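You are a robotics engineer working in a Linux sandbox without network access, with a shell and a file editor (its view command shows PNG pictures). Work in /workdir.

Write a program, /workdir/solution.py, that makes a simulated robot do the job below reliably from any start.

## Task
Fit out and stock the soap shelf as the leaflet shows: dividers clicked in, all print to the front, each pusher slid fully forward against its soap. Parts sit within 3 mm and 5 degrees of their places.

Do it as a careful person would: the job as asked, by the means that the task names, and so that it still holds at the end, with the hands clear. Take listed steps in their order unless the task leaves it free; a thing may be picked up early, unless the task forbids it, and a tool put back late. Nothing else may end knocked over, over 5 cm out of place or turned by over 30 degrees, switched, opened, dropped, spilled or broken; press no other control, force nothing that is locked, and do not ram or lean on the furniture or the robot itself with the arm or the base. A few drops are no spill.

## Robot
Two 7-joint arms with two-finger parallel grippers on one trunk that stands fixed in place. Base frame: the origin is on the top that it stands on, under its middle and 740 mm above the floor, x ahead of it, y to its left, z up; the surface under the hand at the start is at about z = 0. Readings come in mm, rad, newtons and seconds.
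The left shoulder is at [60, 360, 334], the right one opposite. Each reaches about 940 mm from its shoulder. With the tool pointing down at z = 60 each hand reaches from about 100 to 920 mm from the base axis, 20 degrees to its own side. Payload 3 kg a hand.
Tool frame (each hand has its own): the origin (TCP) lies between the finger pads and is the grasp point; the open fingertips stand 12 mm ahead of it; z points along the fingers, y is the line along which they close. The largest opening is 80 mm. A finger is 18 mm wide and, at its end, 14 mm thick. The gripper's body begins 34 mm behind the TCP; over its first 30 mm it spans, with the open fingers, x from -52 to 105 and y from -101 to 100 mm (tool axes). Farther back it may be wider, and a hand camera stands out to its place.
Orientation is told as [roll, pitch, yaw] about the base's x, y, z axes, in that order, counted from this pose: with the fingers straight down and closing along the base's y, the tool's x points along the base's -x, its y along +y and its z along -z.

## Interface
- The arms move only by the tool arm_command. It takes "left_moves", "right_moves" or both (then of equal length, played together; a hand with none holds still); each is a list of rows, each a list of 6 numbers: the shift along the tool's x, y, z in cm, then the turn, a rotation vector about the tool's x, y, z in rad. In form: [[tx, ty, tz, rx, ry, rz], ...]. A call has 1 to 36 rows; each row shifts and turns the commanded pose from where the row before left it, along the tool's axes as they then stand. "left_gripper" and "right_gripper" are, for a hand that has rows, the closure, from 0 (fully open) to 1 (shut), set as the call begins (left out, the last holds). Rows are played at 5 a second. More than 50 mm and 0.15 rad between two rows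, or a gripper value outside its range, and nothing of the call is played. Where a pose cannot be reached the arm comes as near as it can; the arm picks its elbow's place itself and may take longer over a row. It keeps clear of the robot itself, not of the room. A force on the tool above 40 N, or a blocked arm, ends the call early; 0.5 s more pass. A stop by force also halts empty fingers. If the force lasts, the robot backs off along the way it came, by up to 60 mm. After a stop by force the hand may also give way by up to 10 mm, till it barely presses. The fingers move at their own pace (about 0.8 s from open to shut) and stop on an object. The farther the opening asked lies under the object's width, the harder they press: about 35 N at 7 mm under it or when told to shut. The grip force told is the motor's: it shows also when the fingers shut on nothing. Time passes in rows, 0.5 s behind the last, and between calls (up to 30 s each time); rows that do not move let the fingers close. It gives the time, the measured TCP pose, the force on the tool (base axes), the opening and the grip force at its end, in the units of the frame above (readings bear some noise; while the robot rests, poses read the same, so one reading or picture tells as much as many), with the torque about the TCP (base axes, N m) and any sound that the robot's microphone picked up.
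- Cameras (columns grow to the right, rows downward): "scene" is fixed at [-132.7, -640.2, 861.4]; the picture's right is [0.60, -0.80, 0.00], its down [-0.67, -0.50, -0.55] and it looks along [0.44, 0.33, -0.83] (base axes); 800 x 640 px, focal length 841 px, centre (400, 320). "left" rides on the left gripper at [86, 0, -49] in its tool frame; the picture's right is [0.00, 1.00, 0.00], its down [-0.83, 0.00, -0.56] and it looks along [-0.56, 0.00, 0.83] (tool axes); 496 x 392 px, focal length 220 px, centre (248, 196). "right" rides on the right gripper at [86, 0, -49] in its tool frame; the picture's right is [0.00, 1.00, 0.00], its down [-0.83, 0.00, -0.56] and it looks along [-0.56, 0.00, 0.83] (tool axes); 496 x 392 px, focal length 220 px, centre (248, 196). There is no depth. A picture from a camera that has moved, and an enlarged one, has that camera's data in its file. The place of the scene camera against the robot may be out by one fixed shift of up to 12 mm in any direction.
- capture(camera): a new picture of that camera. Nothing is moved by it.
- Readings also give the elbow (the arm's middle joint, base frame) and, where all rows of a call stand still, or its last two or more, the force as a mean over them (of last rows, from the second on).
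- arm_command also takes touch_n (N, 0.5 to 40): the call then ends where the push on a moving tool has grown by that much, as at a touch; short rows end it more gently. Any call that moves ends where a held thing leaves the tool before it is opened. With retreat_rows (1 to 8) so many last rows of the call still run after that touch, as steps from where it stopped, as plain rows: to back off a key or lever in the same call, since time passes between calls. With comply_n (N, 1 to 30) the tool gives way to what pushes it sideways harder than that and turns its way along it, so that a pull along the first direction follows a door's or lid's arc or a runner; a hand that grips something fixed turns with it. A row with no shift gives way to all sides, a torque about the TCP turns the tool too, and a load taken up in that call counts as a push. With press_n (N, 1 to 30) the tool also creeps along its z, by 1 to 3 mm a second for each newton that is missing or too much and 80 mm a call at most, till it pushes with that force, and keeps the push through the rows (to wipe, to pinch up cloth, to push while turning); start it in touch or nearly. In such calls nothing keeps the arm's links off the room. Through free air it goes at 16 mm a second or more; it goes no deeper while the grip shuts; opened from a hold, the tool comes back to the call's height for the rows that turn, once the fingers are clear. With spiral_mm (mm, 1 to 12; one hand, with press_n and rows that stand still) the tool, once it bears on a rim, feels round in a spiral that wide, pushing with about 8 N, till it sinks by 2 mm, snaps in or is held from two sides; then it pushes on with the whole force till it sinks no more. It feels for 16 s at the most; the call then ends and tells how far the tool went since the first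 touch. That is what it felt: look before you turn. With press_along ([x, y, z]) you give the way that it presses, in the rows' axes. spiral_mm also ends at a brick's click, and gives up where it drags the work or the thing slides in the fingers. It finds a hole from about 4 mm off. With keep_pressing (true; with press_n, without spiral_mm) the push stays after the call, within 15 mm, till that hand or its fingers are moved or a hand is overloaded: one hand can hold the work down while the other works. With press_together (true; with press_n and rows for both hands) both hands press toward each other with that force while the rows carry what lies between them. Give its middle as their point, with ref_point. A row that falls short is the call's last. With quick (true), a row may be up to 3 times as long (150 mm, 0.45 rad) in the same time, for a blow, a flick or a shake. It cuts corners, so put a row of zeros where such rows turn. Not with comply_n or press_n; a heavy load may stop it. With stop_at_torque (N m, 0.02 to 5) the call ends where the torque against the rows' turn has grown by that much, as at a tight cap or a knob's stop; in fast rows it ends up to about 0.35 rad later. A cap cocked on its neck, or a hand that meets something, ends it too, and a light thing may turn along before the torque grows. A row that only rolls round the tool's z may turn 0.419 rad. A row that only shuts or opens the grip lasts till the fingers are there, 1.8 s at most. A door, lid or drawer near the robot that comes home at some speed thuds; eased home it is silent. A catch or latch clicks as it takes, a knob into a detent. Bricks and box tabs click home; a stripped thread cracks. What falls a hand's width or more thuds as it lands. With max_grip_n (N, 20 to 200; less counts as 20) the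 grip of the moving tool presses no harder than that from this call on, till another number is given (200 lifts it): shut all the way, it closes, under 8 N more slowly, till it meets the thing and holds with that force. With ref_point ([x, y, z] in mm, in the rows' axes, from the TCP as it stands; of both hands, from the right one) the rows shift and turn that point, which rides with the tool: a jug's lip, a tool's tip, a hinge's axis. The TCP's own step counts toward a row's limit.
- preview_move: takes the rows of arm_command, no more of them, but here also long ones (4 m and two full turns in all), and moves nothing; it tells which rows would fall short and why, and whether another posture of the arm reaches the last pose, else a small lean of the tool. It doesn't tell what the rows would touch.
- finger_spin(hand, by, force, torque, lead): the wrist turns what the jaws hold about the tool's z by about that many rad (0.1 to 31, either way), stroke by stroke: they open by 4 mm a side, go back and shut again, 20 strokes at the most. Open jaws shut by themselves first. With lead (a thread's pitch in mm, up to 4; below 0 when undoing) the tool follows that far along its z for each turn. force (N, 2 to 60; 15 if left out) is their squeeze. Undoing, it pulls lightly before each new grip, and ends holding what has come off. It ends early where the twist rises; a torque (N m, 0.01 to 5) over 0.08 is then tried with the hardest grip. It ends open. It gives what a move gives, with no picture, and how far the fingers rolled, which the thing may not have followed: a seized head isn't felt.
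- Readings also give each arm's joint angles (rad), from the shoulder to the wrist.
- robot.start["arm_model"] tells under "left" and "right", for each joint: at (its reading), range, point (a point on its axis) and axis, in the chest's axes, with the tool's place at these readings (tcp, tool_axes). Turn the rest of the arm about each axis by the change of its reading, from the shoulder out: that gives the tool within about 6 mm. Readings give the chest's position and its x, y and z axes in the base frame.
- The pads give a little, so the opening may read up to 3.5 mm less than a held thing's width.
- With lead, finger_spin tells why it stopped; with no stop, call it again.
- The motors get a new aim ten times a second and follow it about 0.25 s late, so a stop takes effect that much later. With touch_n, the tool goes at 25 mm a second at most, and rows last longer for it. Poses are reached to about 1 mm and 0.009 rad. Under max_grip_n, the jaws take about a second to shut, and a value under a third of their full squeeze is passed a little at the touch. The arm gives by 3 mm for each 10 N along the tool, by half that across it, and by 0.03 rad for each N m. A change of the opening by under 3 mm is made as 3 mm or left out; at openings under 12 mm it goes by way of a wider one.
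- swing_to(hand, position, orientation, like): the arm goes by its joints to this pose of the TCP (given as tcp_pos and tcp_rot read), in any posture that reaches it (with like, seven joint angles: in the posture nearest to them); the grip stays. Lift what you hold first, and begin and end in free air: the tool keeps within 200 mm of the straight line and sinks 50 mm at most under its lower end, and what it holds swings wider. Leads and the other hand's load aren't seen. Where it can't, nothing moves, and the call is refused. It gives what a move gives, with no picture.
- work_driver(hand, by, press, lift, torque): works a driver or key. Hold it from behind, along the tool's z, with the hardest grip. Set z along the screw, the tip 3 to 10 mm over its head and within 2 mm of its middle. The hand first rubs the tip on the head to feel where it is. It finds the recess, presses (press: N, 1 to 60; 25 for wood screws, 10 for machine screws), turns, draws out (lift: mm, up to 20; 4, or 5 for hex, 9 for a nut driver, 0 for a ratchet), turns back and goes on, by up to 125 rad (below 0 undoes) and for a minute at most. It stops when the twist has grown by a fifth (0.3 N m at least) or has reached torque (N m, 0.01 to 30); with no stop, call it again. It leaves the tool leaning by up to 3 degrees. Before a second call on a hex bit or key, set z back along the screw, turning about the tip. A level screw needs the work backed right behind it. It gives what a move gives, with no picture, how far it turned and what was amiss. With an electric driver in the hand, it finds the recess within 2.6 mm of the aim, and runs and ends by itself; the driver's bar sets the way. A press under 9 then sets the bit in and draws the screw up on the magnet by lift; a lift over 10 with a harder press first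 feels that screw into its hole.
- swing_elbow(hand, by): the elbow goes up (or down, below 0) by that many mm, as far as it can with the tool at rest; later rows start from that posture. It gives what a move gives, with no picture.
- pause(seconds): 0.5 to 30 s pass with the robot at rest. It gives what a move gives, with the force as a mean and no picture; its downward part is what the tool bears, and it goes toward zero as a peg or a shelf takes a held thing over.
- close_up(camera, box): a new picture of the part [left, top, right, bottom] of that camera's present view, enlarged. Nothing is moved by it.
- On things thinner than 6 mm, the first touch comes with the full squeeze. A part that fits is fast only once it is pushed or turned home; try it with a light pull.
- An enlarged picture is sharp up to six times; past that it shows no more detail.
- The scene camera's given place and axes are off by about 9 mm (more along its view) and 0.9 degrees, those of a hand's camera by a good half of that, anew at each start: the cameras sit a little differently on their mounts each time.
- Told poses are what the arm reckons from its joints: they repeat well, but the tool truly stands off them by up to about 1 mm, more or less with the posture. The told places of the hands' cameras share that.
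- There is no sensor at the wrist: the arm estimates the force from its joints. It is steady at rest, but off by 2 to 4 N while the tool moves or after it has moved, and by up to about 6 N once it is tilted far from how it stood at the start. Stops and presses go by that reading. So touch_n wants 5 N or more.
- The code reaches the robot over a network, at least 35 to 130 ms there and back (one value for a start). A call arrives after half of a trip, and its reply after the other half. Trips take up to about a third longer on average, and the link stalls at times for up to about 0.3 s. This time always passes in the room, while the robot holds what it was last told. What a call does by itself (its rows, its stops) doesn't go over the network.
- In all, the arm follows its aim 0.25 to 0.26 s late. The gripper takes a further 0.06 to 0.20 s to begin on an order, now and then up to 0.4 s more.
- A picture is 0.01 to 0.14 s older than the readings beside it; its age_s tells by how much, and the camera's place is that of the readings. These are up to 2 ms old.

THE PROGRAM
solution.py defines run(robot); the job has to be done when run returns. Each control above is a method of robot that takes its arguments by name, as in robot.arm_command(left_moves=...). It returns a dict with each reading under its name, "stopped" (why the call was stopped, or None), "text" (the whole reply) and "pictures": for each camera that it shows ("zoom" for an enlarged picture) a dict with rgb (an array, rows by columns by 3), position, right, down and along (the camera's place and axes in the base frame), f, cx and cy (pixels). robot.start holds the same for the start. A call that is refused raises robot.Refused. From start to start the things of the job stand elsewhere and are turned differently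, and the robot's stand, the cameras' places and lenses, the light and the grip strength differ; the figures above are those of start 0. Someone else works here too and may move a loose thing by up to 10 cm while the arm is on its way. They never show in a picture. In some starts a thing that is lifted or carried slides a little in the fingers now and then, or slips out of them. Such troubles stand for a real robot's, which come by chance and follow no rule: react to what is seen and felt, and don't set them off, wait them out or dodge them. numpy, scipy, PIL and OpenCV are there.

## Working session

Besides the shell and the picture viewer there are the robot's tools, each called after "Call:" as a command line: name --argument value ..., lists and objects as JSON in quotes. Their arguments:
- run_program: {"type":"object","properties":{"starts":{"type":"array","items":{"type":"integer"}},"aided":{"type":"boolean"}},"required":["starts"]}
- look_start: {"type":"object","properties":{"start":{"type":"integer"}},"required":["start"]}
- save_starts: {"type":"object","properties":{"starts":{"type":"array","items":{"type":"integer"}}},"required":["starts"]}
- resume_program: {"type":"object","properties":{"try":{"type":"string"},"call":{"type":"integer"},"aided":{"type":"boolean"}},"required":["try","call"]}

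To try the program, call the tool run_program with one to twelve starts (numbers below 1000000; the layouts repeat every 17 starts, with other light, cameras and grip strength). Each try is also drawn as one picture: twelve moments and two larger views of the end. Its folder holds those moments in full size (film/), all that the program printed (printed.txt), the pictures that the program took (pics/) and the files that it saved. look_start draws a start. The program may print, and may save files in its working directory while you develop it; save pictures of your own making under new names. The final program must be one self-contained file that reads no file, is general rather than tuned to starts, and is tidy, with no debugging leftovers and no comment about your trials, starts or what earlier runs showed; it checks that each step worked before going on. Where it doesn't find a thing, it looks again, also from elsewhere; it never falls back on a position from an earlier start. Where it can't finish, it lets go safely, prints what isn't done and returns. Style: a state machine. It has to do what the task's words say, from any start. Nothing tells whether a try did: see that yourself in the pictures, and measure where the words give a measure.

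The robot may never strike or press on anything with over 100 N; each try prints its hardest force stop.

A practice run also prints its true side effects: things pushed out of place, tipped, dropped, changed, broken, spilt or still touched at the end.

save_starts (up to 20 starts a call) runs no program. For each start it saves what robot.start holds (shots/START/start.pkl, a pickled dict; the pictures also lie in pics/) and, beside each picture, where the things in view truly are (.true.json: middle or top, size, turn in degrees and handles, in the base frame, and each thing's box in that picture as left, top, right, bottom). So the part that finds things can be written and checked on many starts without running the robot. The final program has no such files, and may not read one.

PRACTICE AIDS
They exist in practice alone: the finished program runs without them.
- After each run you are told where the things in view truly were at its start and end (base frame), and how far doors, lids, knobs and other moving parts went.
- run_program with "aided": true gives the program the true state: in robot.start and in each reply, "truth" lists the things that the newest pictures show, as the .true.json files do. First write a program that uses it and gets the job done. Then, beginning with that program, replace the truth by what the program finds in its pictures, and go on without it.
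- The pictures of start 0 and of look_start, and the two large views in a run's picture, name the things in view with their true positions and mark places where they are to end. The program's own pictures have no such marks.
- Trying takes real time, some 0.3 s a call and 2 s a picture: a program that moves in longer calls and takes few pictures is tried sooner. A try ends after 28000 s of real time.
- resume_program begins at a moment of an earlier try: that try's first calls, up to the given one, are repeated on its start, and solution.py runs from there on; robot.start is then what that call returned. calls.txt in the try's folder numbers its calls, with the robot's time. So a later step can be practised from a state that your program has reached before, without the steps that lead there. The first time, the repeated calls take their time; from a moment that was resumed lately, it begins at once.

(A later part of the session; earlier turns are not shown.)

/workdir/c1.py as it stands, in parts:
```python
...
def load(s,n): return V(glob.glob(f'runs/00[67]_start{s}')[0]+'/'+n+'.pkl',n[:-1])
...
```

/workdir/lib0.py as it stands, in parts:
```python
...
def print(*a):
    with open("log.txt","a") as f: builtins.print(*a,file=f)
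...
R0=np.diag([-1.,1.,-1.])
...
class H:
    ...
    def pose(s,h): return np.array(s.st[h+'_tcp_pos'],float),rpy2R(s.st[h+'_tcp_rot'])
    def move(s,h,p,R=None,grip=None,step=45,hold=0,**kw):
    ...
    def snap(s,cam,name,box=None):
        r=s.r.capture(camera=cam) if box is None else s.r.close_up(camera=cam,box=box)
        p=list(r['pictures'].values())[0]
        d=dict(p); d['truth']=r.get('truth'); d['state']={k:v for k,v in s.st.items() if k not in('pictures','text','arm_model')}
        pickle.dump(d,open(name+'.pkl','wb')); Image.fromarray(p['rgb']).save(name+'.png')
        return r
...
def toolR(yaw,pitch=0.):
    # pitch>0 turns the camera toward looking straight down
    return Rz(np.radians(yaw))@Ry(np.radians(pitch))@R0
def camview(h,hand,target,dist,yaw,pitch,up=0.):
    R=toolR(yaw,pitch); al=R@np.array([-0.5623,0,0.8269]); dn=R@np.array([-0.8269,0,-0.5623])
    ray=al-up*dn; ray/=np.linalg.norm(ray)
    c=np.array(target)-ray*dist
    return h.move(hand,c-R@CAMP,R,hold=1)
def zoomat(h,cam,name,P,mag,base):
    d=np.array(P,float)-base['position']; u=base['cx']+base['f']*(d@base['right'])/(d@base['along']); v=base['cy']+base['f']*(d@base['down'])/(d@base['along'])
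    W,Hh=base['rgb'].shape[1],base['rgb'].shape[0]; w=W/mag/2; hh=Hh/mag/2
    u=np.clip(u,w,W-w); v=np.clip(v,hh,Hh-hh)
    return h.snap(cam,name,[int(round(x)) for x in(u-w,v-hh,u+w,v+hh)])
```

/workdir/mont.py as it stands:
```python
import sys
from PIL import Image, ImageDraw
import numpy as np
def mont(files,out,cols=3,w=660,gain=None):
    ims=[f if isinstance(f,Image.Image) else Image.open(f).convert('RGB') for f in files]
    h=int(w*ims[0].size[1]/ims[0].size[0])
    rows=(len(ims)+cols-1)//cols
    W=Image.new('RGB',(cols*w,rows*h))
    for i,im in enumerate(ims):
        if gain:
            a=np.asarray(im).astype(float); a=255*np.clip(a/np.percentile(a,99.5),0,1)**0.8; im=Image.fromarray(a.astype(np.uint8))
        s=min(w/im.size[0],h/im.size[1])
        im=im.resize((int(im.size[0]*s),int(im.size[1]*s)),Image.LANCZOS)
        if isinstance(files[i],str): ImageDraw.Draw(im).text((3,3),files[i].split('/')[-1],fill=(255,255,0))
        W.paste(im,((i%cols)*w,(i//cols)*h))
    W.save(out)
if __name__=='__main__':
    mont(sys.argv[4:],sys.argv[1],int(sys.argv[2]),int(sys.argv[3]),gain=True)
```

```bash
cd /workdir; python3 -c "
import pickle,json
x=pickle.load(open('v/x1.pkl','rb')); print({k:round(float(v),3) for k,v in x.items() if not k.startswith('s') or len(k)<3})
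d=pickle.load(open('runs/007_start30/right0.pkl','rb'))
for t in d['truth']: print(t)
L=json.load(open('v/layouts.json'))
for t in L['13']['things']: print(t['name'],t['centre'],t['yaw'])
" | cut -c1-420; tail -5 runs/005_start13/calls.txt
```

```text
{'rightc0': 0.351, 'rightc1': 1.291, 'rightc2': 1.969, 'rightc3': -0.002, 'rightc4': 0.003, 'rightc5': -0.007, 'X': 349.746, 'Y': 50.147, 'A': -0.001, 'hx': 84.378, 'pitch': 67.02, 'zr': 27.393, 'hl': 15.142, 'hw': 13.029, 'w': 113.564, 'f0': -95.384, 'f1': -73.321, 'r0': 73.297, 'r1': 95.331, 'sx': -78.483, 'sl': 45.863, 'sw': 4.526, 'g0': -126.835, 'g1': -109.794, 'zg': 23.26, 'gx': -117.868, 'gl': 54.434, 'gw': 4.
{'name': 'front stop', 'centre': [364.0, -341.0, 27.0], 'size': [44.0, 3.0, 46.0], 'yaw': -80.0, 'tilt': 0, 'foot_top_z': [4.0, 50.0]}
{'name': 'rose soap ticket', 'centre': [286.0, -355.0, 21.0], 'size': [52.0, 3.0, 33.0], 'yaw': -80.0, 'tilt': 0, 'foot_top_z': [4.0, 37.0]}
{'name': 'rose soap box', 'centre': [56.0, 208.0, 44.0], 'size': [58.0, 32.0, 88.0], 'yaw': -166.0, 'tilt': 0, 'foot_top_z': [0.0, 88.0]}
{'name': 'rose soap box', 'centre': [269.0, 407.0, 44.0], 'size': [58.0, 32.0, 88.0], 'yaw': -32.0, 'tilt': 0, 'foot_top_z': [0.0, 88.0]}
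{'name': 'front stop', 'centre': [404.0, -335.0, 27.0], 'size': [44.0, 3.0, 46.0], 'yaw': -80.0, 'tilt': 0, 'foot_top_z': [4.0, 50.0]}
{'name': 'lemon soap ticket', 'centre': [325.0, -348.0, 21.0], 'size': [52.0, 3.0, 33.0], 'yaw': -80.0, 'tilt': 0, 'foot_top_z': [4.0, 37.0]}
{'name': 'lemon soap box', 'centre': [388.0, 247.0, 44.0], 'size': [58.0, 32.0, 88.0], 'yaw': -172.0, 'tilt': 0, 'foot_top_z': [0.0, 88.0]}
{'name': 'lemon soap box', 'centre': [241.0, 313.0, 44.0], 'size': [58.0, 32.0, 88.0], 'yaw': 116.0, 'tilt': 0, 'foot_top_z': [0.0, 88.0]}
{'name': 'front stop', 'centre': [443.0, -328.0, 27.0], 'size': [44.0, 3.0, 46.0], 'yaw': -80.0, 'tilt': 0, 'foot_top_z': [4.0, 50.0]}
{'name': 'ocean soap ticket', 'centre': [246.0, -361.0, 21.0], 'size': [52.0, 3.0, 33.0], 'yaw': -80.0, 'tilt': 0, 'foot_top_z': [4.0, 37.0]}
{'name': 'ocean soap box', 'centre': [164.0, 219.0, 44.0], 'size': [58.0, 32.0, 88.0], 'yaw': 73.0, 'tilt': 0, 'foot_top_z': [0.0, 88.0]}
{'name': 'ocean soap box', 'centre': [431.0, 468.0, 44.0], 'size': [58.0, 32.0, 88.0], 'yaw': -39.0, 'tilt': 0, 'foot_top_z': [0.0, 88.0]}
{'name': 'offer sign', 'centre': [583.0, 295.0, 82.0], 'size': [200.0, 4.0, 155.0], 'yaw': -74.0, 'tilt': 1, 'foot_top_z': [4.0, 159.0]}
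{'name': 'divider', 'centre': [307.0, -119.0, 30.0], 'size': [12.0, 180.0, 52.0], 'yaw': -75.0, 'tilt': 0, 'foot_top_z': [4.0, 56.0]}
{'name': 'divider', 'centre': [317.0, -154.0, 30.0], 'size': [12.0, 180.0, 52.0], 'yaw': -75.0, 'tilt': 0, 'foot_top_z': [4.0, 56.0]}
{'name': 'divider', 'centre': [326.0, -189.0, 30.0], 'size': [12.0, 180.0, 52.0], 'yaw': -75.0, 'tilt': 0, 'foot_top_z': [4.0, 56.0]}
front stop [364.0, -341.0, 27.0] -80.0
rose soap ticket [286.0, -355.0, 21.0] -80.0
rose soap box [56.0, 208.0, 44.0] -166.0
rose soap box [269.0, 407.0, 44.0] -32.0
front stop [404.0, -335.0, 27.0] -80.0
lemon soap ticket [325.0, -348.0, 21.0] -80.0
lemon soap box [388.0, 247.0, 44.0] -172.0
lemon soap box [241.0, 313.0, 44.0] 116.0
front stop [443.0, -328.0, 27.0] -80.0
ocean soap ticket [246.0, -361.0, 21.0] -80.0
ocean soap box [164.0, 219.0, 44.0] 73.0
ocean soap box [431.0, 468.0, 44.0] -39.0
offer sign [583.0, 295.0, 82.0] -74.0
divider [307.0, -119.0, 30.0] -75.0
divider [317.0, -154.0, 30.0] -75.0
divider [326.0, -189.0, 30.0] -75.0
86 71.6 s capture
87 71.8 s close_up
88 72.0 s close_up
89 74.5 s arm_command
90 74.6 s capture
```

```bash
cd /workdir; cat > e1.py <<'EOF'
def run(robot):
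    h=H(robot)
    def say(): print('   TEXT',' | '.join(l for l in h.st['text'].split('\n') if not l.startswith(('left_','right_','chest','time'))), 'T',h.st['right_wrist_torque'],'ff',h.st['right_finger_force'])
    # observer
    camview(h,'left',(350,50,40),260,-90,-15)
    def obs(n,P,mag=3):
        b=h.snap('left',n)['pictures']['left']; zoomat(h,'left',n+'z',P,mag,b)
    R=toolR(15)
    h.move('right',(307,-119,120),R,grip=0.7,hold=2); h.snap('right','a0')
    h.move('right',(307,-119,46),R,hold=1); say()
    h.move('right',(307,-119,46),R,grip=1,hold=3); say(); h.snap('right','a1')
    h.move('right',(307,-119,110),R,step=15,hold=1); say(); h.snap('right','a2')
    R=toolR(0)
    h.move('right',(350,-49,110),R,hold=1); say(); h.snap('right','a3'); obs('o3',(350,-49,60),2)
    h.move('right',(350,-49,75),R,hold=1); say(); h.snap('right','a4'); obs('o4',(267,-49,30),5)
    h.move('right',(350,-49,50),R,step=3,touch_n=8); say(); h.snap('right','a5'); obs('o5',(267,-49,30),5)
    h.st=robot.arm_command(right_moves=[[0]*6]*10,press_n=25); print(h.pose('right')[0],h.st['right_ft_force']); say(); obs('o6',(267,-49,30),5)
    p=h.pose('right')[0]
    h.move('right',p,R,grip=0.7,hold=3); say()
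    h.move('right',p+[0,0,80],R); say(); obs('o7',(350,-49,30),2)
    # stop
    R=toolR(100)
    h.move('right',(364,-341,130),R,grip=0.7,hold=1); say()
    h.move('right',(364,-341,42),R,hold=1); say(); h.snap('right','b0')
    h.move('right',(364,-341,42),R,grip=1,hold=3); say(); h.snap('right','b1')
    h.move('right',(364,-341,130),R,step=15,hold=1); say(); h.snap('right','b2')
    R=toolR(90)
    h.move('right',(272.7,-16,130),R,hold=1); say()
    h.move('right',(272.7,-16,70),R,hold=1); say(); h.snap('right','b3'); obs('p3',(272,-16,40),5)
    h.move('right',(272.7,-16,45),R,step=3,touch_n=8); say(); obs('p4',(272,-16,40),5)
    h.st=robot.arm_command(right_moves=[[0]*6]*5,press_n=15,spiral_mm=4); print(h.pose('right')[0],h.st['right_ft_force']); say(); obs('p5',(272,-16,40),5)
    p=h.pose('right')[0]
    h.move('right',p,R,grip=0.7,hold=3); say()
    h.move('right',p+[0,0,80],R); say(); obs('p6',(272,-16,40),5)
    # ticket by edges
    R=toolR(10)
    h.move('right',(325,-348,130),R,grip=0.1,hold=1); say()
    h.move('right',(325,-348,37),R,hold=1); say(); h.snap('right','c0')
    h.move('right',(325,-348,37),R,grip=1,hold=8,max_grip_n=20); say(); h.snap('right','c1')
    h.move('right',(325,-348,130),R,step=15,hold=1); say(); h.snap('right','c2')
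    R=toolR(0)
    h.move('right',(233.9,50,130),R,hold=1); say()
    h.move('right',(233.9,50,62),R,hold=1); say(); h.snap('right','c3'); obs('q3',(234,50,40),5)
    h.move('right',(233.9,50,40),R,step=3,touch_n=6); say(); obs('q4',(234,50,40),5)
    h.st=robot.arm_command(right_moves=[[0]*6]*5,press_n=12,spiral_mm=4); print(h.pose('right')[0],h.st['right_ft_force']); say(); obs('q5',(234,50,40),5); h.snap('right','c5')
    p=h.pose('right')[0]
    h.move('right',p,R,grip=0.2,hold=3); say()
    h.move('right',p+[0,0,80],R); say(); obs('q6',(234,50,40),5)
EOF
cat lib0.py e1.py > solution.py
```

```text
(no output)
```

Call:
run_program --starts '[13]' --aided true

```text
start 13: the program ran to its end; ended at 84 s after 72 calls; force stops 1, the hardest at 40 N; side effects: none; picture: runs/008_start13/film.png
truly, at the start (base frame, mm): front stop middle [364.0, -342.0, 27.0], turned -81.0 degrees; rose soap ticket middle [285.0, -355.0, 21.0], turned -81.0 degrees; rose soap box middle [56.0, 208.0, 44.0], turned -166.0 degrees; rose soap box middle [269.0, 407.0, 44.0], turned -32.0 degrees; front stop middle [404.0, -335.0, 27.0], turned -81.0 degrees; lemon soap ticket middle [325.0, -348.0, 21.0], turned -81.0 degrees; lemon soap box middle [388.0, 246.0, 44.0], turned -172.0 degrees; lemon soap box middle [241.0, 312.0, 44.0], turned 116.0 degrees; front stop middle [443.0, -328.0, 27.0], turned -81.0 degrees; ocean soap ticket middle [246.0, -361.0, 21.0], turned -81.0 degrees; ocean soap box middle [164.0, 219.0, 44.0], turned 73.0 degrees; ocean soap box middle [431.0, 468.0, 44.0], turned -39.0 degrees; offer sign middle [583.0, 295.0, 82.0], turned -74.0 degrees; divider middle [307.0, -119.0, 30.0], turned -75.0 degrees; divider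 middle [316.0, -154.0, 30.0], turned -75.0 degrees; divider middle [326.0, -189.0, 30.0], turned -75.0 degrees
truly, at the end (base frame, mm): front stop middle [271.0, -16.0, 35.0], turned -90.0 degrees; rose soap ticket middle [285.0, -355.0, 21.0], turned -80.0 degrees; rose soap box middle [56.0, 208.0, 44.0], turned -166.0 degrees; rose soap box middle [269.0, 407.0, 44.0], turned -32.0 degrees; front stop middle [404.0, -335.0, 27.0], turned -80.0 degrees; lemon soap ticket middle [325.0, -348.0, 21.0], turned -80.0 degrees; lemon soap box middle [388.0, 246.0, 44.0], turned -172.0 degrees; lemon soap box middle [241.0, 312.0, 44.0], turned 116.0 degrees; front stop middle [443.0, -328.0, 27.0], turned -80.0 degrees; ocean soap ticket middle [246.0, -362.0, 21.0], turned -80.0 degrees; ocean soap box middle [164.0, 219.0, 44.0], turned 73.0 degrees; ocean soap box middle [431.0, 468.0, 44.0], turned -39.0 degrees; offer sign middle [583.0, 295.0, 82.0], turned -74.0 degrees; divider middle [348.0, -50.0, 38.0], turned -90.0 degrees; divider middle [316.0, -154.0, 30.0], turned -75.0 degrees; divider middle [326.0, -189.0, 30.0], turned -75.0 degrees
```

```bash
cd /workdir; cat runs/008_start13/log.txt | cut -c1-330; R=runs/008_start13; python3 mont.py v/a.png 4 460 $R/a1.png $R/a4.png $R/o4z.png $R/o6z.png $R/b3.png $R/p3z.png $R/p4z.png $R/p6z.png $R/c3.png $R/q3z.png $R/q4z.png $R/q6z.png
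```

```text
move left [350.  151.1 184.8] -> [350.1 151.7 184.7] rot err [-0.001 -0.004  0.003] None F [2.3, 0.5, 1.2] w 80.1 t 3.2
move right [ 307. -119.  120.] -> [ 306.3 -119.3  120. ] rot err [-0.003 -0.003 -0.004] None F [-0.7, 1.6, 1.0] w 24.2 t 6.2
move right [ 307. -119.   46.] -> [ 307.3 -118.9   46.4] rot err [0.003 0.003 0.005] None F [0.1, 1.0, 1.7] w 24.2 t 7.6
   TEXT right joints allow a turn about the tool's z of: [2.443, -5.061] T [-0.14, 0.04, 0.05] ff 0.1
move right [ 307. -119.   46.] -> [ 307.3 -118.6   46.3] rot err [-0.002  0.001  0.   ] None F [-0.3, 0.3, 5.4] w 2.4 t 9.0
   TEXT right joints allow a turn about the tool's z of: [2.443, -5.061] T [-0.08, 0.05, -0.01] ff 31.1
move right [ 307. -119.  110.] -> [ 306.7 -119.2  109.3] rot err [0.002 0.001 0.   ] None F [-0.1, 0.0, -0.8] w 2.6 t 11.0
   TEXT right joints allow a turn about the tool's z of: [1.745, -4.189] T [-0.05, 0.0, 0.1] ff 30.6
move right [350. -49. 110.] -> [350.2 -49.  110. ] rot err [0.002 0.    0.004] None F [-0.4, -0.1, -0.3] w 2.6 t 12.4
   TEXT right joints allow a turn about the tool's z of: [1.222, -5.236] T [-0.12, 0.01, 0.03] ff 31.3
move right [350. -49.  75.] -> [349.5 -49.4  74.8] rot err [ 0.002 -0.    -0.003] None F [-1.0, 0.8, 1.2] w 2.6 t 14.0
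   TEXT right joints allow a turn about the tool's z of: [2.094, -5.236] T [-0.07, -0.11, 0.03] ff 30.9
move right [350. -49.  50.] -> [350.4 -48.7  55.6] rot err [-0.007  0.    -0.003] stopped in row 9 (right hand): the force on the tool changed by as much as was asked; the commanded pose now lies on the row's line, as far along as the tool got F [-1.2, 1.3, 1.7] w 2.6 t 17.0
   TEXT right joints allow a turn about the tool's z of: [2.094, -5.236] | stopped in row 9 (right hand): the force on the tool changed by as much as was asked; the commanded pose now lies on the row's line, as far along as the tool got T [-0.2, -0.01, 0.05] ff 31.2
[350.  -49.2  54.5] [-6.9, -1.3, 24.4]
   TEXT right joints allow a turn about the tool's z of: [2.094, -5.236] | heard: snap T [-0.2, 0.05, 0.01] ff 31.0
move right [350.  -49.2  54.5] -> [350.  -50.1  46. ] rot err [-0.004 -0.003 -0.002] None F [0.2, 1.5, 1.1] w 23.5 t 22.5
   TEXT right joints allow a turn about the tool's z of: [2.094, -5.236] T [-0.19, 0.1, -0.04] ff 0.0
move right [350.  -49.2 134.5] -> [350.6 -48.8 133.9] rot err [ 0.005  0.005 -0.002] None F [-0.8, 1.8, 0.5] w 23.5 t 23.6
   TEXT right joints allow a turn about the tool's z of: [1.222, -4.363] T [-0.18, -0.1, 0.03] ff 0.1
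move right [ 364. -341.  130.] -> [ 365.  -341.7  130.8] rot err [0.    0.    0.007] None F [0.5, 0.6, 0.3] w 23.5 t 27.4
   TEXT right joints allow a turn about the tool's z of: [4.538, -2.618] T [-0.12, 0.16, -0.07] ff 0.1
move right [ 364. -341.   42.] -> [ 364.5 -340.4   42. ] rot err [ 0.    -0.001 -0.001] None F [-0.7, 1.1, -0.2] w 23.5 t 28.6
   TEXT right joints allow a turn about the tool's z of: [4.712, -2.793] T [-0.19, -0.02, 0.0] ff 0.0
move right [ 364. -341.   42.] -> [ 364.3 -341.1   42.2] rot err [ 0.    -0.001 -0.001] None F [-0.7, 1.3, 0.3] w 3.1 t 30.2
   TEXT right joints allow a turn about the tool's z of: [4.712, -2.793] T [-0.21, -0.06, -0.06] ff 31.0
move right [ 364. -341.  130.] -> [ 363.6 -341.5  129.3] rot err [ 0.    -0.001 -0.001] None F [0.2, 0.6, -0.3] w 3.1 t 32.5
   TEXT right joints allow a turn about the tool's z of: [4.538, -2.618] T [-0.18, 0.04, 0.02] ff 31.3
move right [272.7 -16.  130. ] -> [272.7 -15.4 129.8] rot err [ 0.    -0.002  0.   ] None F [-0.6, 0.9, 0.3] w 3.1 t 35.2
   TEXT right joints allow a turn about the tool's z of: [2.618, -2.967] T [-0.08, -0.1, 0.06] ff 30.9
move right [272.7 -16.   70. ] -> [272.9 -17.1  70. ] rot err [-0.004  0.002  0.   ] None F [-0.9, 2.4, 1.9] w 3.1 t 36.4
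   TEXT right joints allow a turn about the tool's z of: [3.491, -3.84] T [-0.37, -0.09, -0.11] ff 31.0
move right [272.7 -16.   45. ] -> [273.  -15.8  50.1] rot err [0.003 0.003 0.   ] stopped in row 9 (right hand): the force on the tool changed by as much as was asked; the commanded pose now lies on the row's line, as far along as the tool got F [-0.5, 1.7, 2.9] w 3.1 t 39.4
   TEXT right joints allow a turn about the tool's z of: [3.491, -3.84] | stopped in row 9 (right hand): the force on the tool changed by as much as was asked; the commanded pose now lies on the row's line, as far along as the tool got T [-0.32, 0.0, 0.01] ff 30.8
[270.9 -15.5  49.5] [-0.5, -9.4, 10.3]
   TEXT right joints allow a turn about the tool's z of: [3.491, -4.014] | the right tool went since the first touch: [-2.4, 0.3, -0.3] T [-0.32, -0.14, 0.11] ff 31.1
move right [270.9 -15.5  49.5] -> [269.6 -11.3  47.3] rot err [ 0.007 -0.002  0.003] None F [-0.4, 2.1, 1.2] w 24.0 t 59.6
   TEXT right joints allow a turn about the tool's z of: [3.491, -4.014] T [-0.25, -0.21, 0.13] ff 0.1
move right [270.9 -15.5 129.5] -> [271.7 -15.7 128.7] rot err [-0.     0.005  0.003] None F [-0.9, 2.5, -0.2] w 24.0 t 60.7
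   TEXT right joints allow a turn about the tool's z of: [2.618, -2.967] T [-0.24, -0.02, -0.04] ff 0.1
move right [ 325. -348.  130.] -> [ 316.8 -311.7  131.2] rot err [0.    0.    0.148] None F [0.0, 1.9, 2.0] w 71.9 t 65.1
   TEXT right hand out of reach, approached as far as the arm can: row 10 (row 10: the arm would meet the robot's body; short by 34.0 mm and 0.14 rad) | right joints allow a turn about the tool's z of: [0.0, -2.618] T [-0.26, 0.07, 0.01] ff 0.0
move right [ 325. -348.   37.] -> [ 316.9 -311.4  131.4] rot err [-0.002 -0.     0.15 ] None F [0.0, 2.0, 2.0] w 71.9 t 65.9
   TEXT right hand out of reach, approached as far as the arm can: row 1 (row 1: the arm would meet the robot's body; short by 34.0 mm and 0.052 rad) | right joints allow a turn about the tool's z of: [0.0, -2.618] T [-0.24, 0.08, 0.01] ff 0.1
move right [ 325. -348.   37.] -> [ 316.9 -311.4  131.3] rot err [-0.002 -0.     0.15 ] None F [0.0, 1.9, 2.0] w 42.0 t 67.4
   TEXT right hand out of reach, approached as far as the arm can: row 1 (row 1: the arm would meet the robot's body; short by 34.0 mm and 0.052 rad) | right joints allow a turn about the tool's z of: [0.0, -2.618] T [-0.23, 0.07, 0.02] ff 0.2
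move right [ 325. -348.  130.] -> [ 316.9 -311.4  131.2] rot err [-0.002 -0.     0.15 ] None F [0.2, 2.0, 2.1] w 12.1 t 68.4
   TEXT right hand out of reach, approached as far as the arm can: row 1 (row 1: the arm would meet the robot's body; short by 12.0 mm and 0.052 rad) | right joints allow a turn about the tool's z of: [0.0, -2.618] T [-0.25, 0.09, 0.01] ff 0.1
move right [233.9  50.  130. ] -> [258.3 -50.2 130.1] rot err [-0.002 -0.     0.084] None F [0.2, 0.9, -0.6] w 0.0 t 70.6
   TEXT right hand out of reach, approached as far as the arm can: row 7 (row 7: the arm would meet the robot's body; short by 21.0 mm and 0.017 rad) | right joints allow a turn about the tool's z of: [0.0, -4.363] T [-0.1, 0.09, 0.07] ff 5.9
move right [233.9  50.   62. ] -> [233.   50.1  62. ] rot err [-0.002 -0.004  0.002] None F [-0.7, 1.2, 1.4] w 0.0 t 72.9
   TEXT right joints allow a turn about the tool's z of: [0.175, -4.538] T [-0.17, -0.09, -0.04] ff 5.9
move right [233.9  50.   40. ] -> [234.3  49.7  40.3] rot err [-0.002  0.005  0.002] None F [-0.2, 1.7, 1.4] w 0.0 t 75.8
   TEXT right joints allow a turn about the tool's z of: [0.175, -4.538] T [-0.2, -0.03, 0.06] ff 6.2
[232.2  52.5  34. ] [-0.5, 2.6, 1.2]
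   TEXT right joints allow a turn about the tool's z of: [0.0, -4.363] | the right tool went since the first touch: [-2.1, 2.7, 0.0] | stops so far: 1, the hardest at 40 N | stopped in row 5 (right hand): the force on the tool passed its limit at 40 N (the readings are from after the stop); the commanded pose is now the measured
move right [232.2  52.5  34. ] -> [232.2  52.3  34. ] rot err [-0.002  0.002  0.   ] None F [-0.2, 2.2, 0.9] w 63.6 t 83.1
   TEXT right joints allow a turn about the tool's z of: [0.175, -4.363] | stops so far: 1, the hardest at 40 N T [-0.21, -0.04, 0.06] ff 0.1
move right [232.2  52.5 114. ] -> [232.1  52.  113.7] rot err [0.004 0.002 0.002] None F [-1.9, 1.8, -0.2] w 63.6 t 84.1
   TEXT right joints allow a turn about the tool's z of: [1.571, -4.712] | stops so far: 1, the hardest at 40 N T [-0.2, -0.25, 0.03] ff 0.1
```

View /workdir/v/a.png

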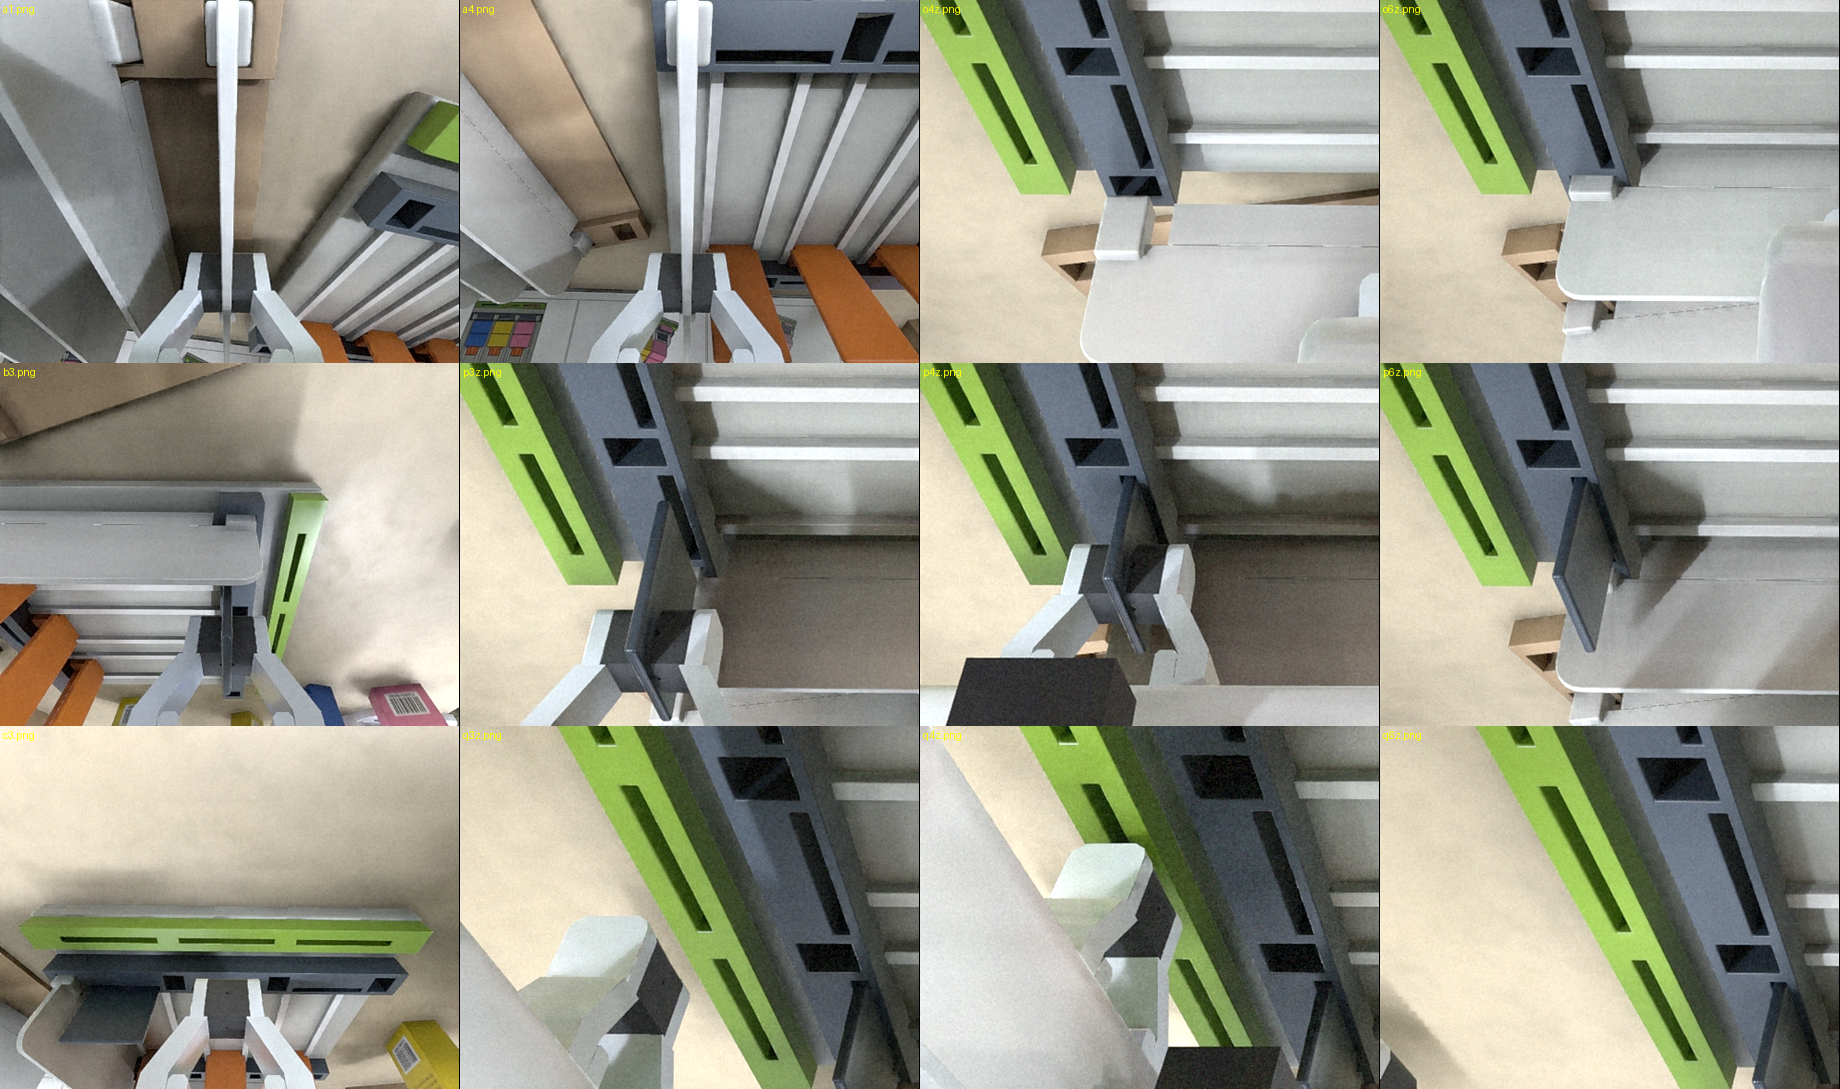

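View /workdir/runs/008_start13/film.png

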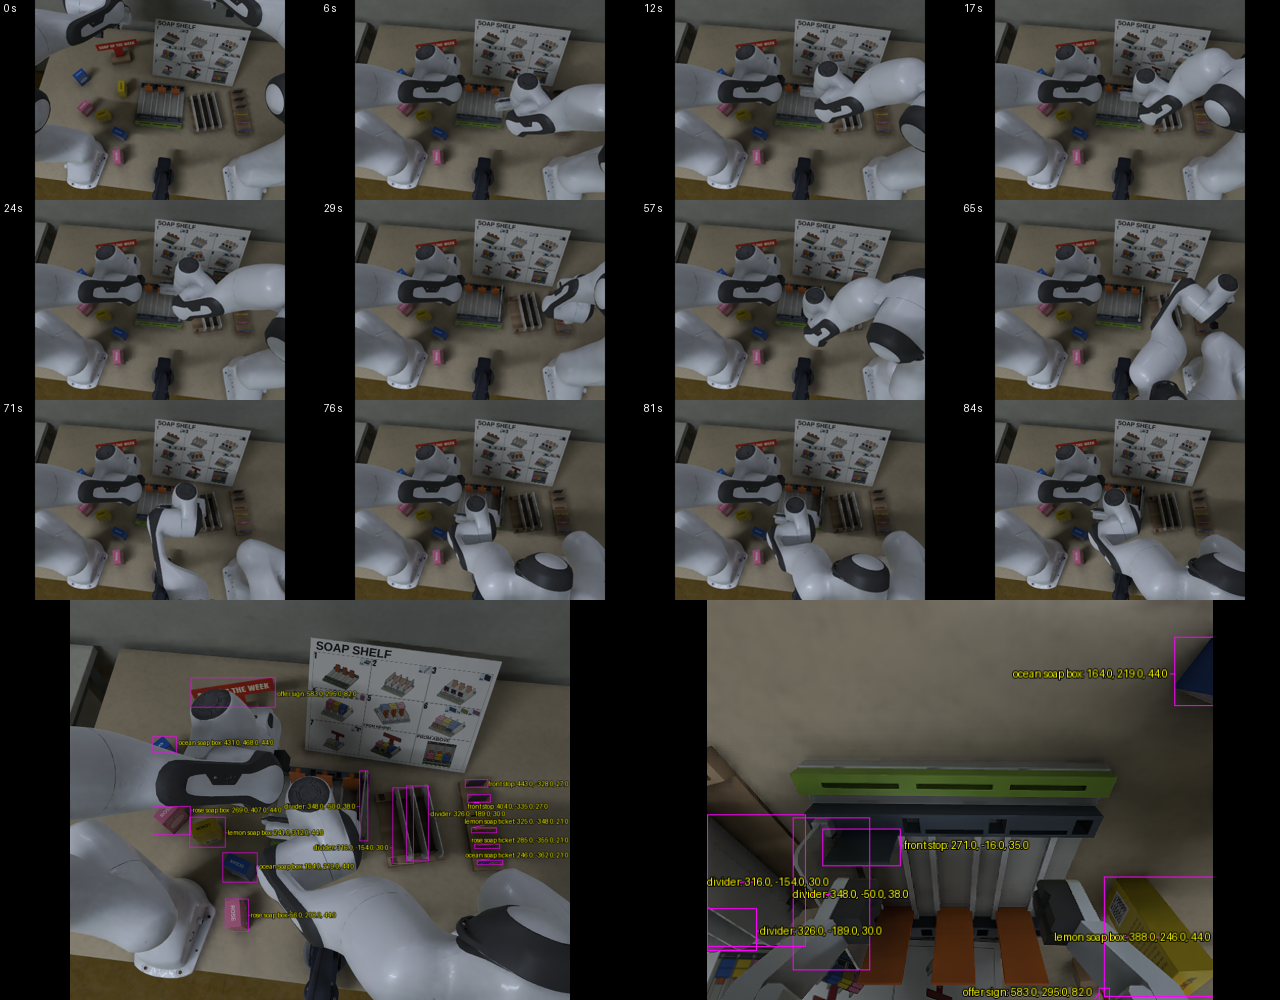

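```bash
cd /workdir
cat > kin.py <<'EOF'
import numpy as np
def unit(v): return v/np.linalg.norm(v,axis=-1,keepdims=True)
def turn(axis,angle):
    x,y,z=axis; K=np.array([[0,-z,y],[z,0,-x],[-y,x,0]]); a=np.asarray(angle,float)[...,None,None]
    return np.eye(3)+np.sin(a)*K+(1-np.cos(a))*(K@K)
def mv(R,v): return (R@v[...,None])[...,0]
def angle_about(k,a,b):
    return np.arctan2(np.cross(a,b)@k,(a*b).sum(-1)-(a@k)*(b@k))
def two_turns(k1,k2,a,b,sign):
    c=k1@k2; p,q=b@k1,a@k2; al=(p-c*q)/(1-c*c); be=(q-c*p)/(1-c*c)
    g=((a*a).sum(-1)-al**2-be**2-2*al*be*c)/(1-c*c)
    z=al[...,None]*k1+be[...,None]*k2+(sign*np.sqrt(np.where(g>=0,g,np.nan)))[...,None]*np.cross(k1,k2)
    return angle_about(k1,z,b),angle_about(k2,a,z)
class Chain:
    def __init__(s,start,side):
        m=start['arm_model'][side]; C=np.array(start['chest axes'],float).T; o=np.array(start['chest position'],float)
        s.at=np.array(m['at']); s.lo,s.hi=np.array(m['range']).T
        s.pt=np.array(m['point'])@C.T+o; s.ax=unit(np.array(m['axis'])@C.T)
        s.tcp=C@m['tcp']+o; U,_,V=np.linalg.svd(C@np.array(m['tool_axes']).T); s.R=U@V
    def links(s,q):
        q=np.atleast_2d(q); R=np.tile(np.eye(3),(len(q),1,1)); t=np.zeros((len(q),3)); out=[]
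        for j in range(7):
            Q=turn(s.ax[j],q[:,j]-s.at[j]); t=t+mv(R,s.pt[j]-Q@s.pt[j]); R=R@Q; out.append((R,t))
        return out
    def fk(s,q):
        R,t=s.links(q)[-1]; return R@s.tcp+t,R@s.R
    def ik(s,p,R,n=96):
        q7=np.linspace(s.lo[6],s.hi[6],n); S,E,W=s.pt[1],s.pt[3],s.pt[4]; k=s.ax
        G7=R@s.R.T; Q=turn(k[6],s.at[6]-q7); G=G7@Q; t=p+mv(G7,s.pt[6]-Q@s.pt[6]-s.tcp)
        reach2=((G@W+t-S)**2).sum(1); a,b=W-E,S-E
        cos=(a@a+b@b-reach2)/(2*np.linalg.norm(a)*np.linalg.norm(b))
        t4=angle_about(k[3],a,b)-np.arccos(np.where(abs(cos)<=1,cos,np.nan))
        R4=turn(k[3],t4); out=[]
        for wrist in(1,-1):
            t5,t6=two_turns(k[4],k[5],mv(G.transpose(0,2,1),S-t)-W,mv(R4.transpose(0,2,1),b)+E-W,wrist)
            R3=G@(R4@turn(k[4],t5)@turn(k[5],t6)).transpose(0,2,1)
            for sh in(1,-1):
                t1,t2=two_turns(k[0],k[1],np.tile(k[2],(n,1)),R3@k[2],sh)
                t3=angle_about(k[2],np.tile(k[3],(n,1)),(turn(k[0],t1)@turn(k[1],t2)).transpose(0,2,1)@R3@k[3])
                out.append(np.column_stack([t1,t2,t3,t4,t5,t6,q7-s.at[6]])+s.at)
        q=np.concatenate(out); mid=(s.lo+s.hi)/2; q=(q-mid+np.pi)%(2*np.pi)-np.pi+mid
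        with np.errstate(invalid='ignore'): return q[((q>=s.lo)&(q<=s.hi)).all(1)]
EOF
cat > k1.py <<'EOF'
from kin import *; from lib0 import toolR
import pickle,time
np.set_printoptions(precision=2,suppress=True,linewidth=150)
d=pickle.load(open('shots/13/start.pkl','rb')); c=Chain(d,'right')
print(c.fk(np.array(d['right_joint angles'])),d['right_tcp_pos'])
for p,yaw,pitch in [((325,-348,37),10,0),((246,-361,37),10,0),((186,-261,47),0,0),((162,-260,37),10,0)]:
    t=time.time(); q=c.ik(np.array(p,float),toolR(yaw,pitch),48); P,R=c.fk(q); print(p,len(q),'err',abs(P-p).max(),time.time()-t)
    L=c.links(q); E=L[2][0]@c.pt[3]+L[2][1]; W=L[3][0]@c.pt[4]+L[3][1]
    for a,e,w in zip(q,E,W):
        if abs(a[2])<1.7: print(a,np.round(e),np.round(w))
EOF
python3 k1.py
```

```text
(array([[ 651.53, -179.62,  372.38]]), array([[[-1.,  0., -0.],
        [ 0.,  1., -0.],
        [ 0., -0., -1.]]])) [651.7, -179.1, 373.1]
(325, -348, 37) 50 err 0.06386865826686972 0.0016067028045654297
[ 0.15  0.36 -0.19  2.58 -2.83 -0.22 -3.65] [ 247. -348.  601.] [ 408. -377.  244.]
[-0.05  0.36  0.18  2.57  2.85 -0.22 -2.92] [ 248. -355.  601.] [ 406. -314.  244.]
[-0.09  0.36  0.24  2.58  2.75 -0.22 -2.8 ] [ 247. -357.  602.] [ 401. -304.  244.]
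[-0.12  0.36  0.3   2.6   2.65 -0.23 -2.67] [ 247. -358.  602.] [ 395. -295.  244.]
[-0.16  0.36  0.37  2.61  2.55 -0.23 -2.55] [ 246. -360.  603.] [ 388. -287.  244.]
[-0.2   0.36  0.43  2.63  2.45 -0.23 -2.43] [ 245. -363.  603.] [ 381. -280.  244.]
[-0.25  0.36  0.5   2.65  2.34 -0.24 -2.31] [ 244. -366.  604.] [ 372. -274.  244.]
[-0.3   0.37  0.56  2.68  2.24 -0.25 -2.19] [ 243. -370.  604.] [ 363. -268.  244.]
[-0.35  0.37  0.64  2.7   2.13 -0.26 -2.06] [ 242. -375.  605.] [ 353. -264.  244.]
[-0.42  0.38  0.72  2.73  2.01 -0.27 -1.94] [ 242. -383.  604.] [ 342. -262.  244.]
[-0.52  0.4   0.82  2.76  1.89 -0.31 -1.82] [ 243. -395.  602.] [ 332. -260.  244.]
[-0.67  0.47  0.96  2.79  1.75 -0.39 -1.7 ] [ 247. -422.  594.] [ 321. -260.  244.]
[ 1.71  0.63 -1.16  2.91  1.65  0.57 -1.21] [ 106. -139.  570.] [ 280. -272.  244.]
[ 2.03  1.28 -1.23  2.94  1.85  1.22 -1.09] [ -7. -47. 396.] [ 271. -278.  244.]
[ 2.19  1.67 -1.14  2.97  2.01  1.6  -0.97] [-60. -63. 268.] [ 263. -285.  244.]
[-2.07  1.6   1.17  2.96 -1.97  1.53  0.74] [ -23. -673.  292.] [ 271. -418.  244.]
[-1.89  1.17  1.24  2.93 -1.81  1.12  0.86] [  39. -671.  431.] [ 280. -424.  244.]
[ 0.71  0.45 -0.92  2.78 -1.78 -0.36  1.47] [ 240. -291.  598.] [ 331. -436.  244.]
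[ 0.58  0.4  -0.79  2.75 -1.92 -0.3   1.59] [ 239. -313.  603.] [ 342. -434.  244.]
[ 0.5   0.38 -0.7   2.72 -2.04 -0.27  1.71] [ 239. -323.  604.] [ 352. -432.  244.]
[ 0.43  0.37 -0.62  2.7  -2.15 -0.25  1.83] [ 240. -330.  605.] [ 362. -428.  244.]
[ 0.37  0.36 -0.55  2.67 -2.26 -0.24  1.96] [ 242. -335.  604.] [ 372. -423.  244.]
[ 0.33  0.36 -0.48  2.65 -2.37 -0.24  2.08] [ 243. -339.  604.] [ 380. -416.  244.]
[ 1.18  0.29 -0.75  2.91  1.49  0.2  -1.21] [ 168. -244.  620.] [ 280. -272.  244.]
[ 0.45  0.2  -0.07  2.94  1.29  0.01 -1.09] [ 191. -304.  628.] [ 271. -278.  244.]
[ 0.18  0.19  0.16  2.97  1.13 -0.03 -0.97] [ 195. -322.  629.] [ 263. -285.  244.]
[ 0.05  0.18  0.26  3.    0.98 -0.06 -0.85] [ 195. -332.  630.] [ 256. -293.  244.]
[-0.02  0.18  0.3   3.02  0.82 -0.07 -0.72] [ 194. -339.  631.] [ 250. -302.  244.]
[ 0.14  0.17 -0.3   3.04 -0.7  -0.08  0.37] [ 194. -365.  632.] [ 250. -394.  244.]
[ 0.1   0.18 -0.3   3.02 -0.86 -0.07  0.49] [ 196. -370.  631.] [ 256. -402.  244.]
[ 0.02  0.18 -0.25  2.99 -1.01 -0.05  0.62] [ 197. -377.  630.] [ 263. -410.  244.]
[-0.13  0.19 -0.13  2.96 -1.17 -0.03  0.74] [ 198. -388.  629.] [ 271. -418.  244.]
[-0.45  0.2   0.15  2.93 -1.33  0.03  0.86] [ 195. -410.  627.] [ 280. -424.  244.]
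(246, -361, 37) 20 err 0.05871980781785169 0.001203298568725586
[ 0.02  0.25  0.09  2.82  2.86 -0.08 -2.92] [ 217. -348.  620.] [ 327. -327.  244.]
[ 0.04  0.24  0.12  2.83  2.77 -0.08 -2.8 ] [ 215. -344.  621.] [ 322. -317.  244.]
[ 0.06  0.24  0.14  2.84  2.69 -0.07 -2.67] [ 213. -340.  622.] [ 316. -308.  244.]
[ 0.08  0.23  0.15  2.85  2.6  -0.07 -2.55] [ 211. -336.  623.] [ 309. -300.  244.]
[ 0.11  0.23  0.15  2.87  2.51 -0.06 -2.43] [ 208. -331.  624.] [ 302. -293.  244.]
[ 0.16  0.22  0.14  2.89  2.43 -0.05 -2.31] [ 205. -326.  625.] [ 293. -287.  244.]
[ 0.22  0.21  0.11  2.91  2.34 -0.03 -2.19] [ 200. -319.  626.] [ 284. -281.  244.]
[ 0.31  0.2   0.05  2.93  2.25 -0.01 -2.06] [ 195. -312.  627.] [ 274. -277.  244.]
[ 0.46  0.19 -0.06  2.96  2.17  0.01 -1.94] [ 188. -302.  629.] [ 263. -275.  244.]
[ 0.67  0.19 -0.23  2.98  2.09  0.05 -1.82] [ 179. -290.  630.] [ 253. -273.  244.]
[ 0.97  0.2  -0.49  3.01  2.01  0.1  -1.7 ] [ 167. -272.  630.] [ 242. -273.  244.]
[-0.97  0.2   0.48  3.01 -2.01  0.1   1.35] [ 167. -448.  630.] [ 242. -449.  244.]
[-0.67  0.19  0.22  2.98 -2.09  0.05  1.47] [ 179. -431.  630.] [ 252. -449.  244.]
[-0.46  0.19  0.05  2.96 -2.17  0.01  1.59] [ 188. -419.  629.] [ 263. -447.  244.]
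[-0.32  0.2  -0.05  2.93 -2.26 -0.01  1.71] [ 195. -410.  627.] [ 273. -445.  244.]
[-0.23  0.21 -0.11  2.91 -2.35 -0.03  1.83] [ 200. -402.  626.] [ 283. -441.  244.]
[-0.17  0.22 -0.14  2.89 -2.43 -0.05  1.96] [ 204. -396.  625.] [ 293. -436.  244.]
[-0.12  0.23 -0.15  2.87 -2.52 -0.06  2.08] [ 208. -391.  624.] [ 301. -429.  244.]
(186, -261, 47) 14 err 0.009100185286570195 0.0011372566223144531
[ 0.39  0.13 -0.12  3.   -2.36 -0.02 -3.65] [ 176. -322.  637.] [ 263. -304.  254.]
[ 0.48  0.14 -0.16  2.98 -2.44 -0.04 -3.53] [ 177. -315.  636.] [ 268. -294.  254.]
[ 0.54  0.15 -0.18  2.96 -2.52 -0.05 -3.4 ] [ 177. -308.  635.] [ 271. -284.  254.]
[ 0.58  0.16 -0.18  2.94 -2.6  -0.05 -3.28] [ 176. -302.  634.] [ 273. -273.  254.]
[ 0.6   0.16 -0.17  2.93 -2.69 -0.06 -3.16] [ 176. -297.  633.] [ 274. -263.  254.]
[ 0.62  0.17 -0.15  2.92 -2.77 -0.07 -3.04] [ 175. -293.  632.] [ 273. -252.  254.]
[ 0.64  0.17 -0.12  2.91 -2.85 -0.07 -2.92] [ 174. -288.  632.] [ 272. -241.  254.]
[ 0.7   0.17  0.14  2.91  2.79 -0.07 -1.94] [ 154. -265.  632.] [ 218. -179.  254.]
[ 0.72  0.16  0.17  2.92  2.71 -0.06 -1.82] [ 150. -263.  633.] [ 208. -176.  254.]
[ 0.75  0.16  0.18  2.94  2.62 -0.06 -1.7 ] [ 145. -261.  633.] [ 197. -174.  254.]
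[ 0.78  0.15  0.19  2.95  2.54 -0.05 -1.58] [ 140. -260.  634.] [ 187. -173.  254.]
[ 0.83  0.14  0.17  2.97  2.46 -0.04 -1.46] [ 133. -258.  635.] [ 176. -174.  254.]
[ 0.91  0.13  0.13  2.99  2.38 -0.03 -1.33] [ 126. -256.  636.] [ 165. -175.  254.]
[ 1.03  0.12  0.05  3.01  2.3  -0.01 -1.21] [ 118. -255.  638.] [ 155. -179.  254.]
(162, -260, 37) 14 err 0.0603576670641246 0.0010976791381835938
[ 0.12  0.17  0.23  3.02 -2.46  0.06 -3.65] [ 190. -325.  631.] [ 245. -289.  244.]
[ 0.26  0.18  0.14  3.   -2.53  0.04 -3.53] [ 188. -314.  631.] [ 248. -278.  244.]
[ 0.37  0.18  0.08  2.99 -2.61  0.03 -3.4 ] [ 186. -304.  630.] [ 250. -268.  244.]
[ 0.45  0.19  0.04  2.97 -2.68  0.02 -3.28] [ 184. -296.  629.] [ 250. -257.  244.]
[ 0.52  0.19  0.02  2.96 -2.76  0.01 -3.16] [ 181. -288.  629.] [ 249. -246.  244.]
[ 0.58  0.19  0.    2.95 -2.83  0.   -3.04] [ 178. -282.  628.] [ 247. -236.  244.]
[ 0.95  0.19  0.    2.95  2.85 -0.   -2.06] [ 142. -244.  628.] [ 190. -176.  244.]
[ 1.01  0.19 -0.01  2.96  2.77  0.01 -1.94] [ 135. -241.  629.] [ 179. -174.  244.]
[ 1.08  0.19 -0.03  2.97  2.7   0.02 -1.82] [ 128. -238.  629.] [ 169. -172.  244.]
[ 1.17  0.18 -0.07  2.98  2.62  0.03 -1.7 ] [ 120. -235.  630.] [ 158. -172.  244.]
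[ 1.27  0.18 -0.13  3.    2.55  0.04 -1.58] [ 111. -233.  631.] [ 147. -173.  244.]
[ 1.4   0.17 -0.21  3.02  2.47  0.06 -1.46] [ 100. -231.  631.] [ 137. -176.  244.]
[ 1.56  0.17 -0.32  3.04  2.4   0.08 -1.33] [  88. -229.  632.] [ 127. -179.  244.]
```

```bash
cd /workdir; cat > e2.py <<'EOF'
def run(robot):
    h=H(robot); c=Chain(robot.start,'right'); np.set_printoptions(precision=2,suppress=True,linewidth=150)
    def txt(r): return ' | '.join(l for l in r['text'].split('\n') if not l.startswith(('left_','right_','chest','time','right joints allow')))
    def best(p,R):
        q=c.ik(np.array(p,float),R); L=c.links(q); E=L[2][0]@c.pt[3]+L[2][1]
        m=np.minimum(q-c.lo,c.hi-q); cost=(0.05/(m+0.02)).sum(1)+0.3*abs(q[:,2])-E[:,2]/200
        return q[np.argsort(cost)]
    h.st=robot.swing_to(hand='left',position=[300,500,300],orientation=[0,0,0])
    for p,yaw,pitch in [((325,-348),10,0),((246,-361),10,0),((217,-373),5,0),((217,-373),185,0),((234,-216),0,0),((186,-261),0,0),((190,-270),0,0),((162,-260),10,0),((162,-260),190,0),((141,-613),13,0),((153,-560),-4,0)]:
        R=toolR(yaw,pitch); qs=best((*p,140),R); print('==',p,yaw,len(qs),qs[:1])
        try:
            h.st=robot.swing_to(hand='right',position=[*p,140],orientation=[float(x) for x in Rot.from_matrix(R@R0.T).as_euler('xyz')],like=[float(x) for x in qs[0]])
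        except robot.Refused as e:
            print('  refused',e); continue
        print('  at',h.st['right_tcp_pos'],h.st['right_joint angles'],h.st['time_s'],txt(h.st))
        h.move('right',(*p,75),R,step=20); print('  at',h.st['right_joint angles'],txt(h.st))
        r=robot.preview_move(right_moves=[[0,0,1,0,0,0]]*4); print('  pv',txt(r))
        h.move('right',(*p,140),R,step=20); print('  at',h.st['right_joint angles'],txt(h.st))
EOF
cat lib0.py kin.py e2.py > solution.py
```

```text
(no output)
```

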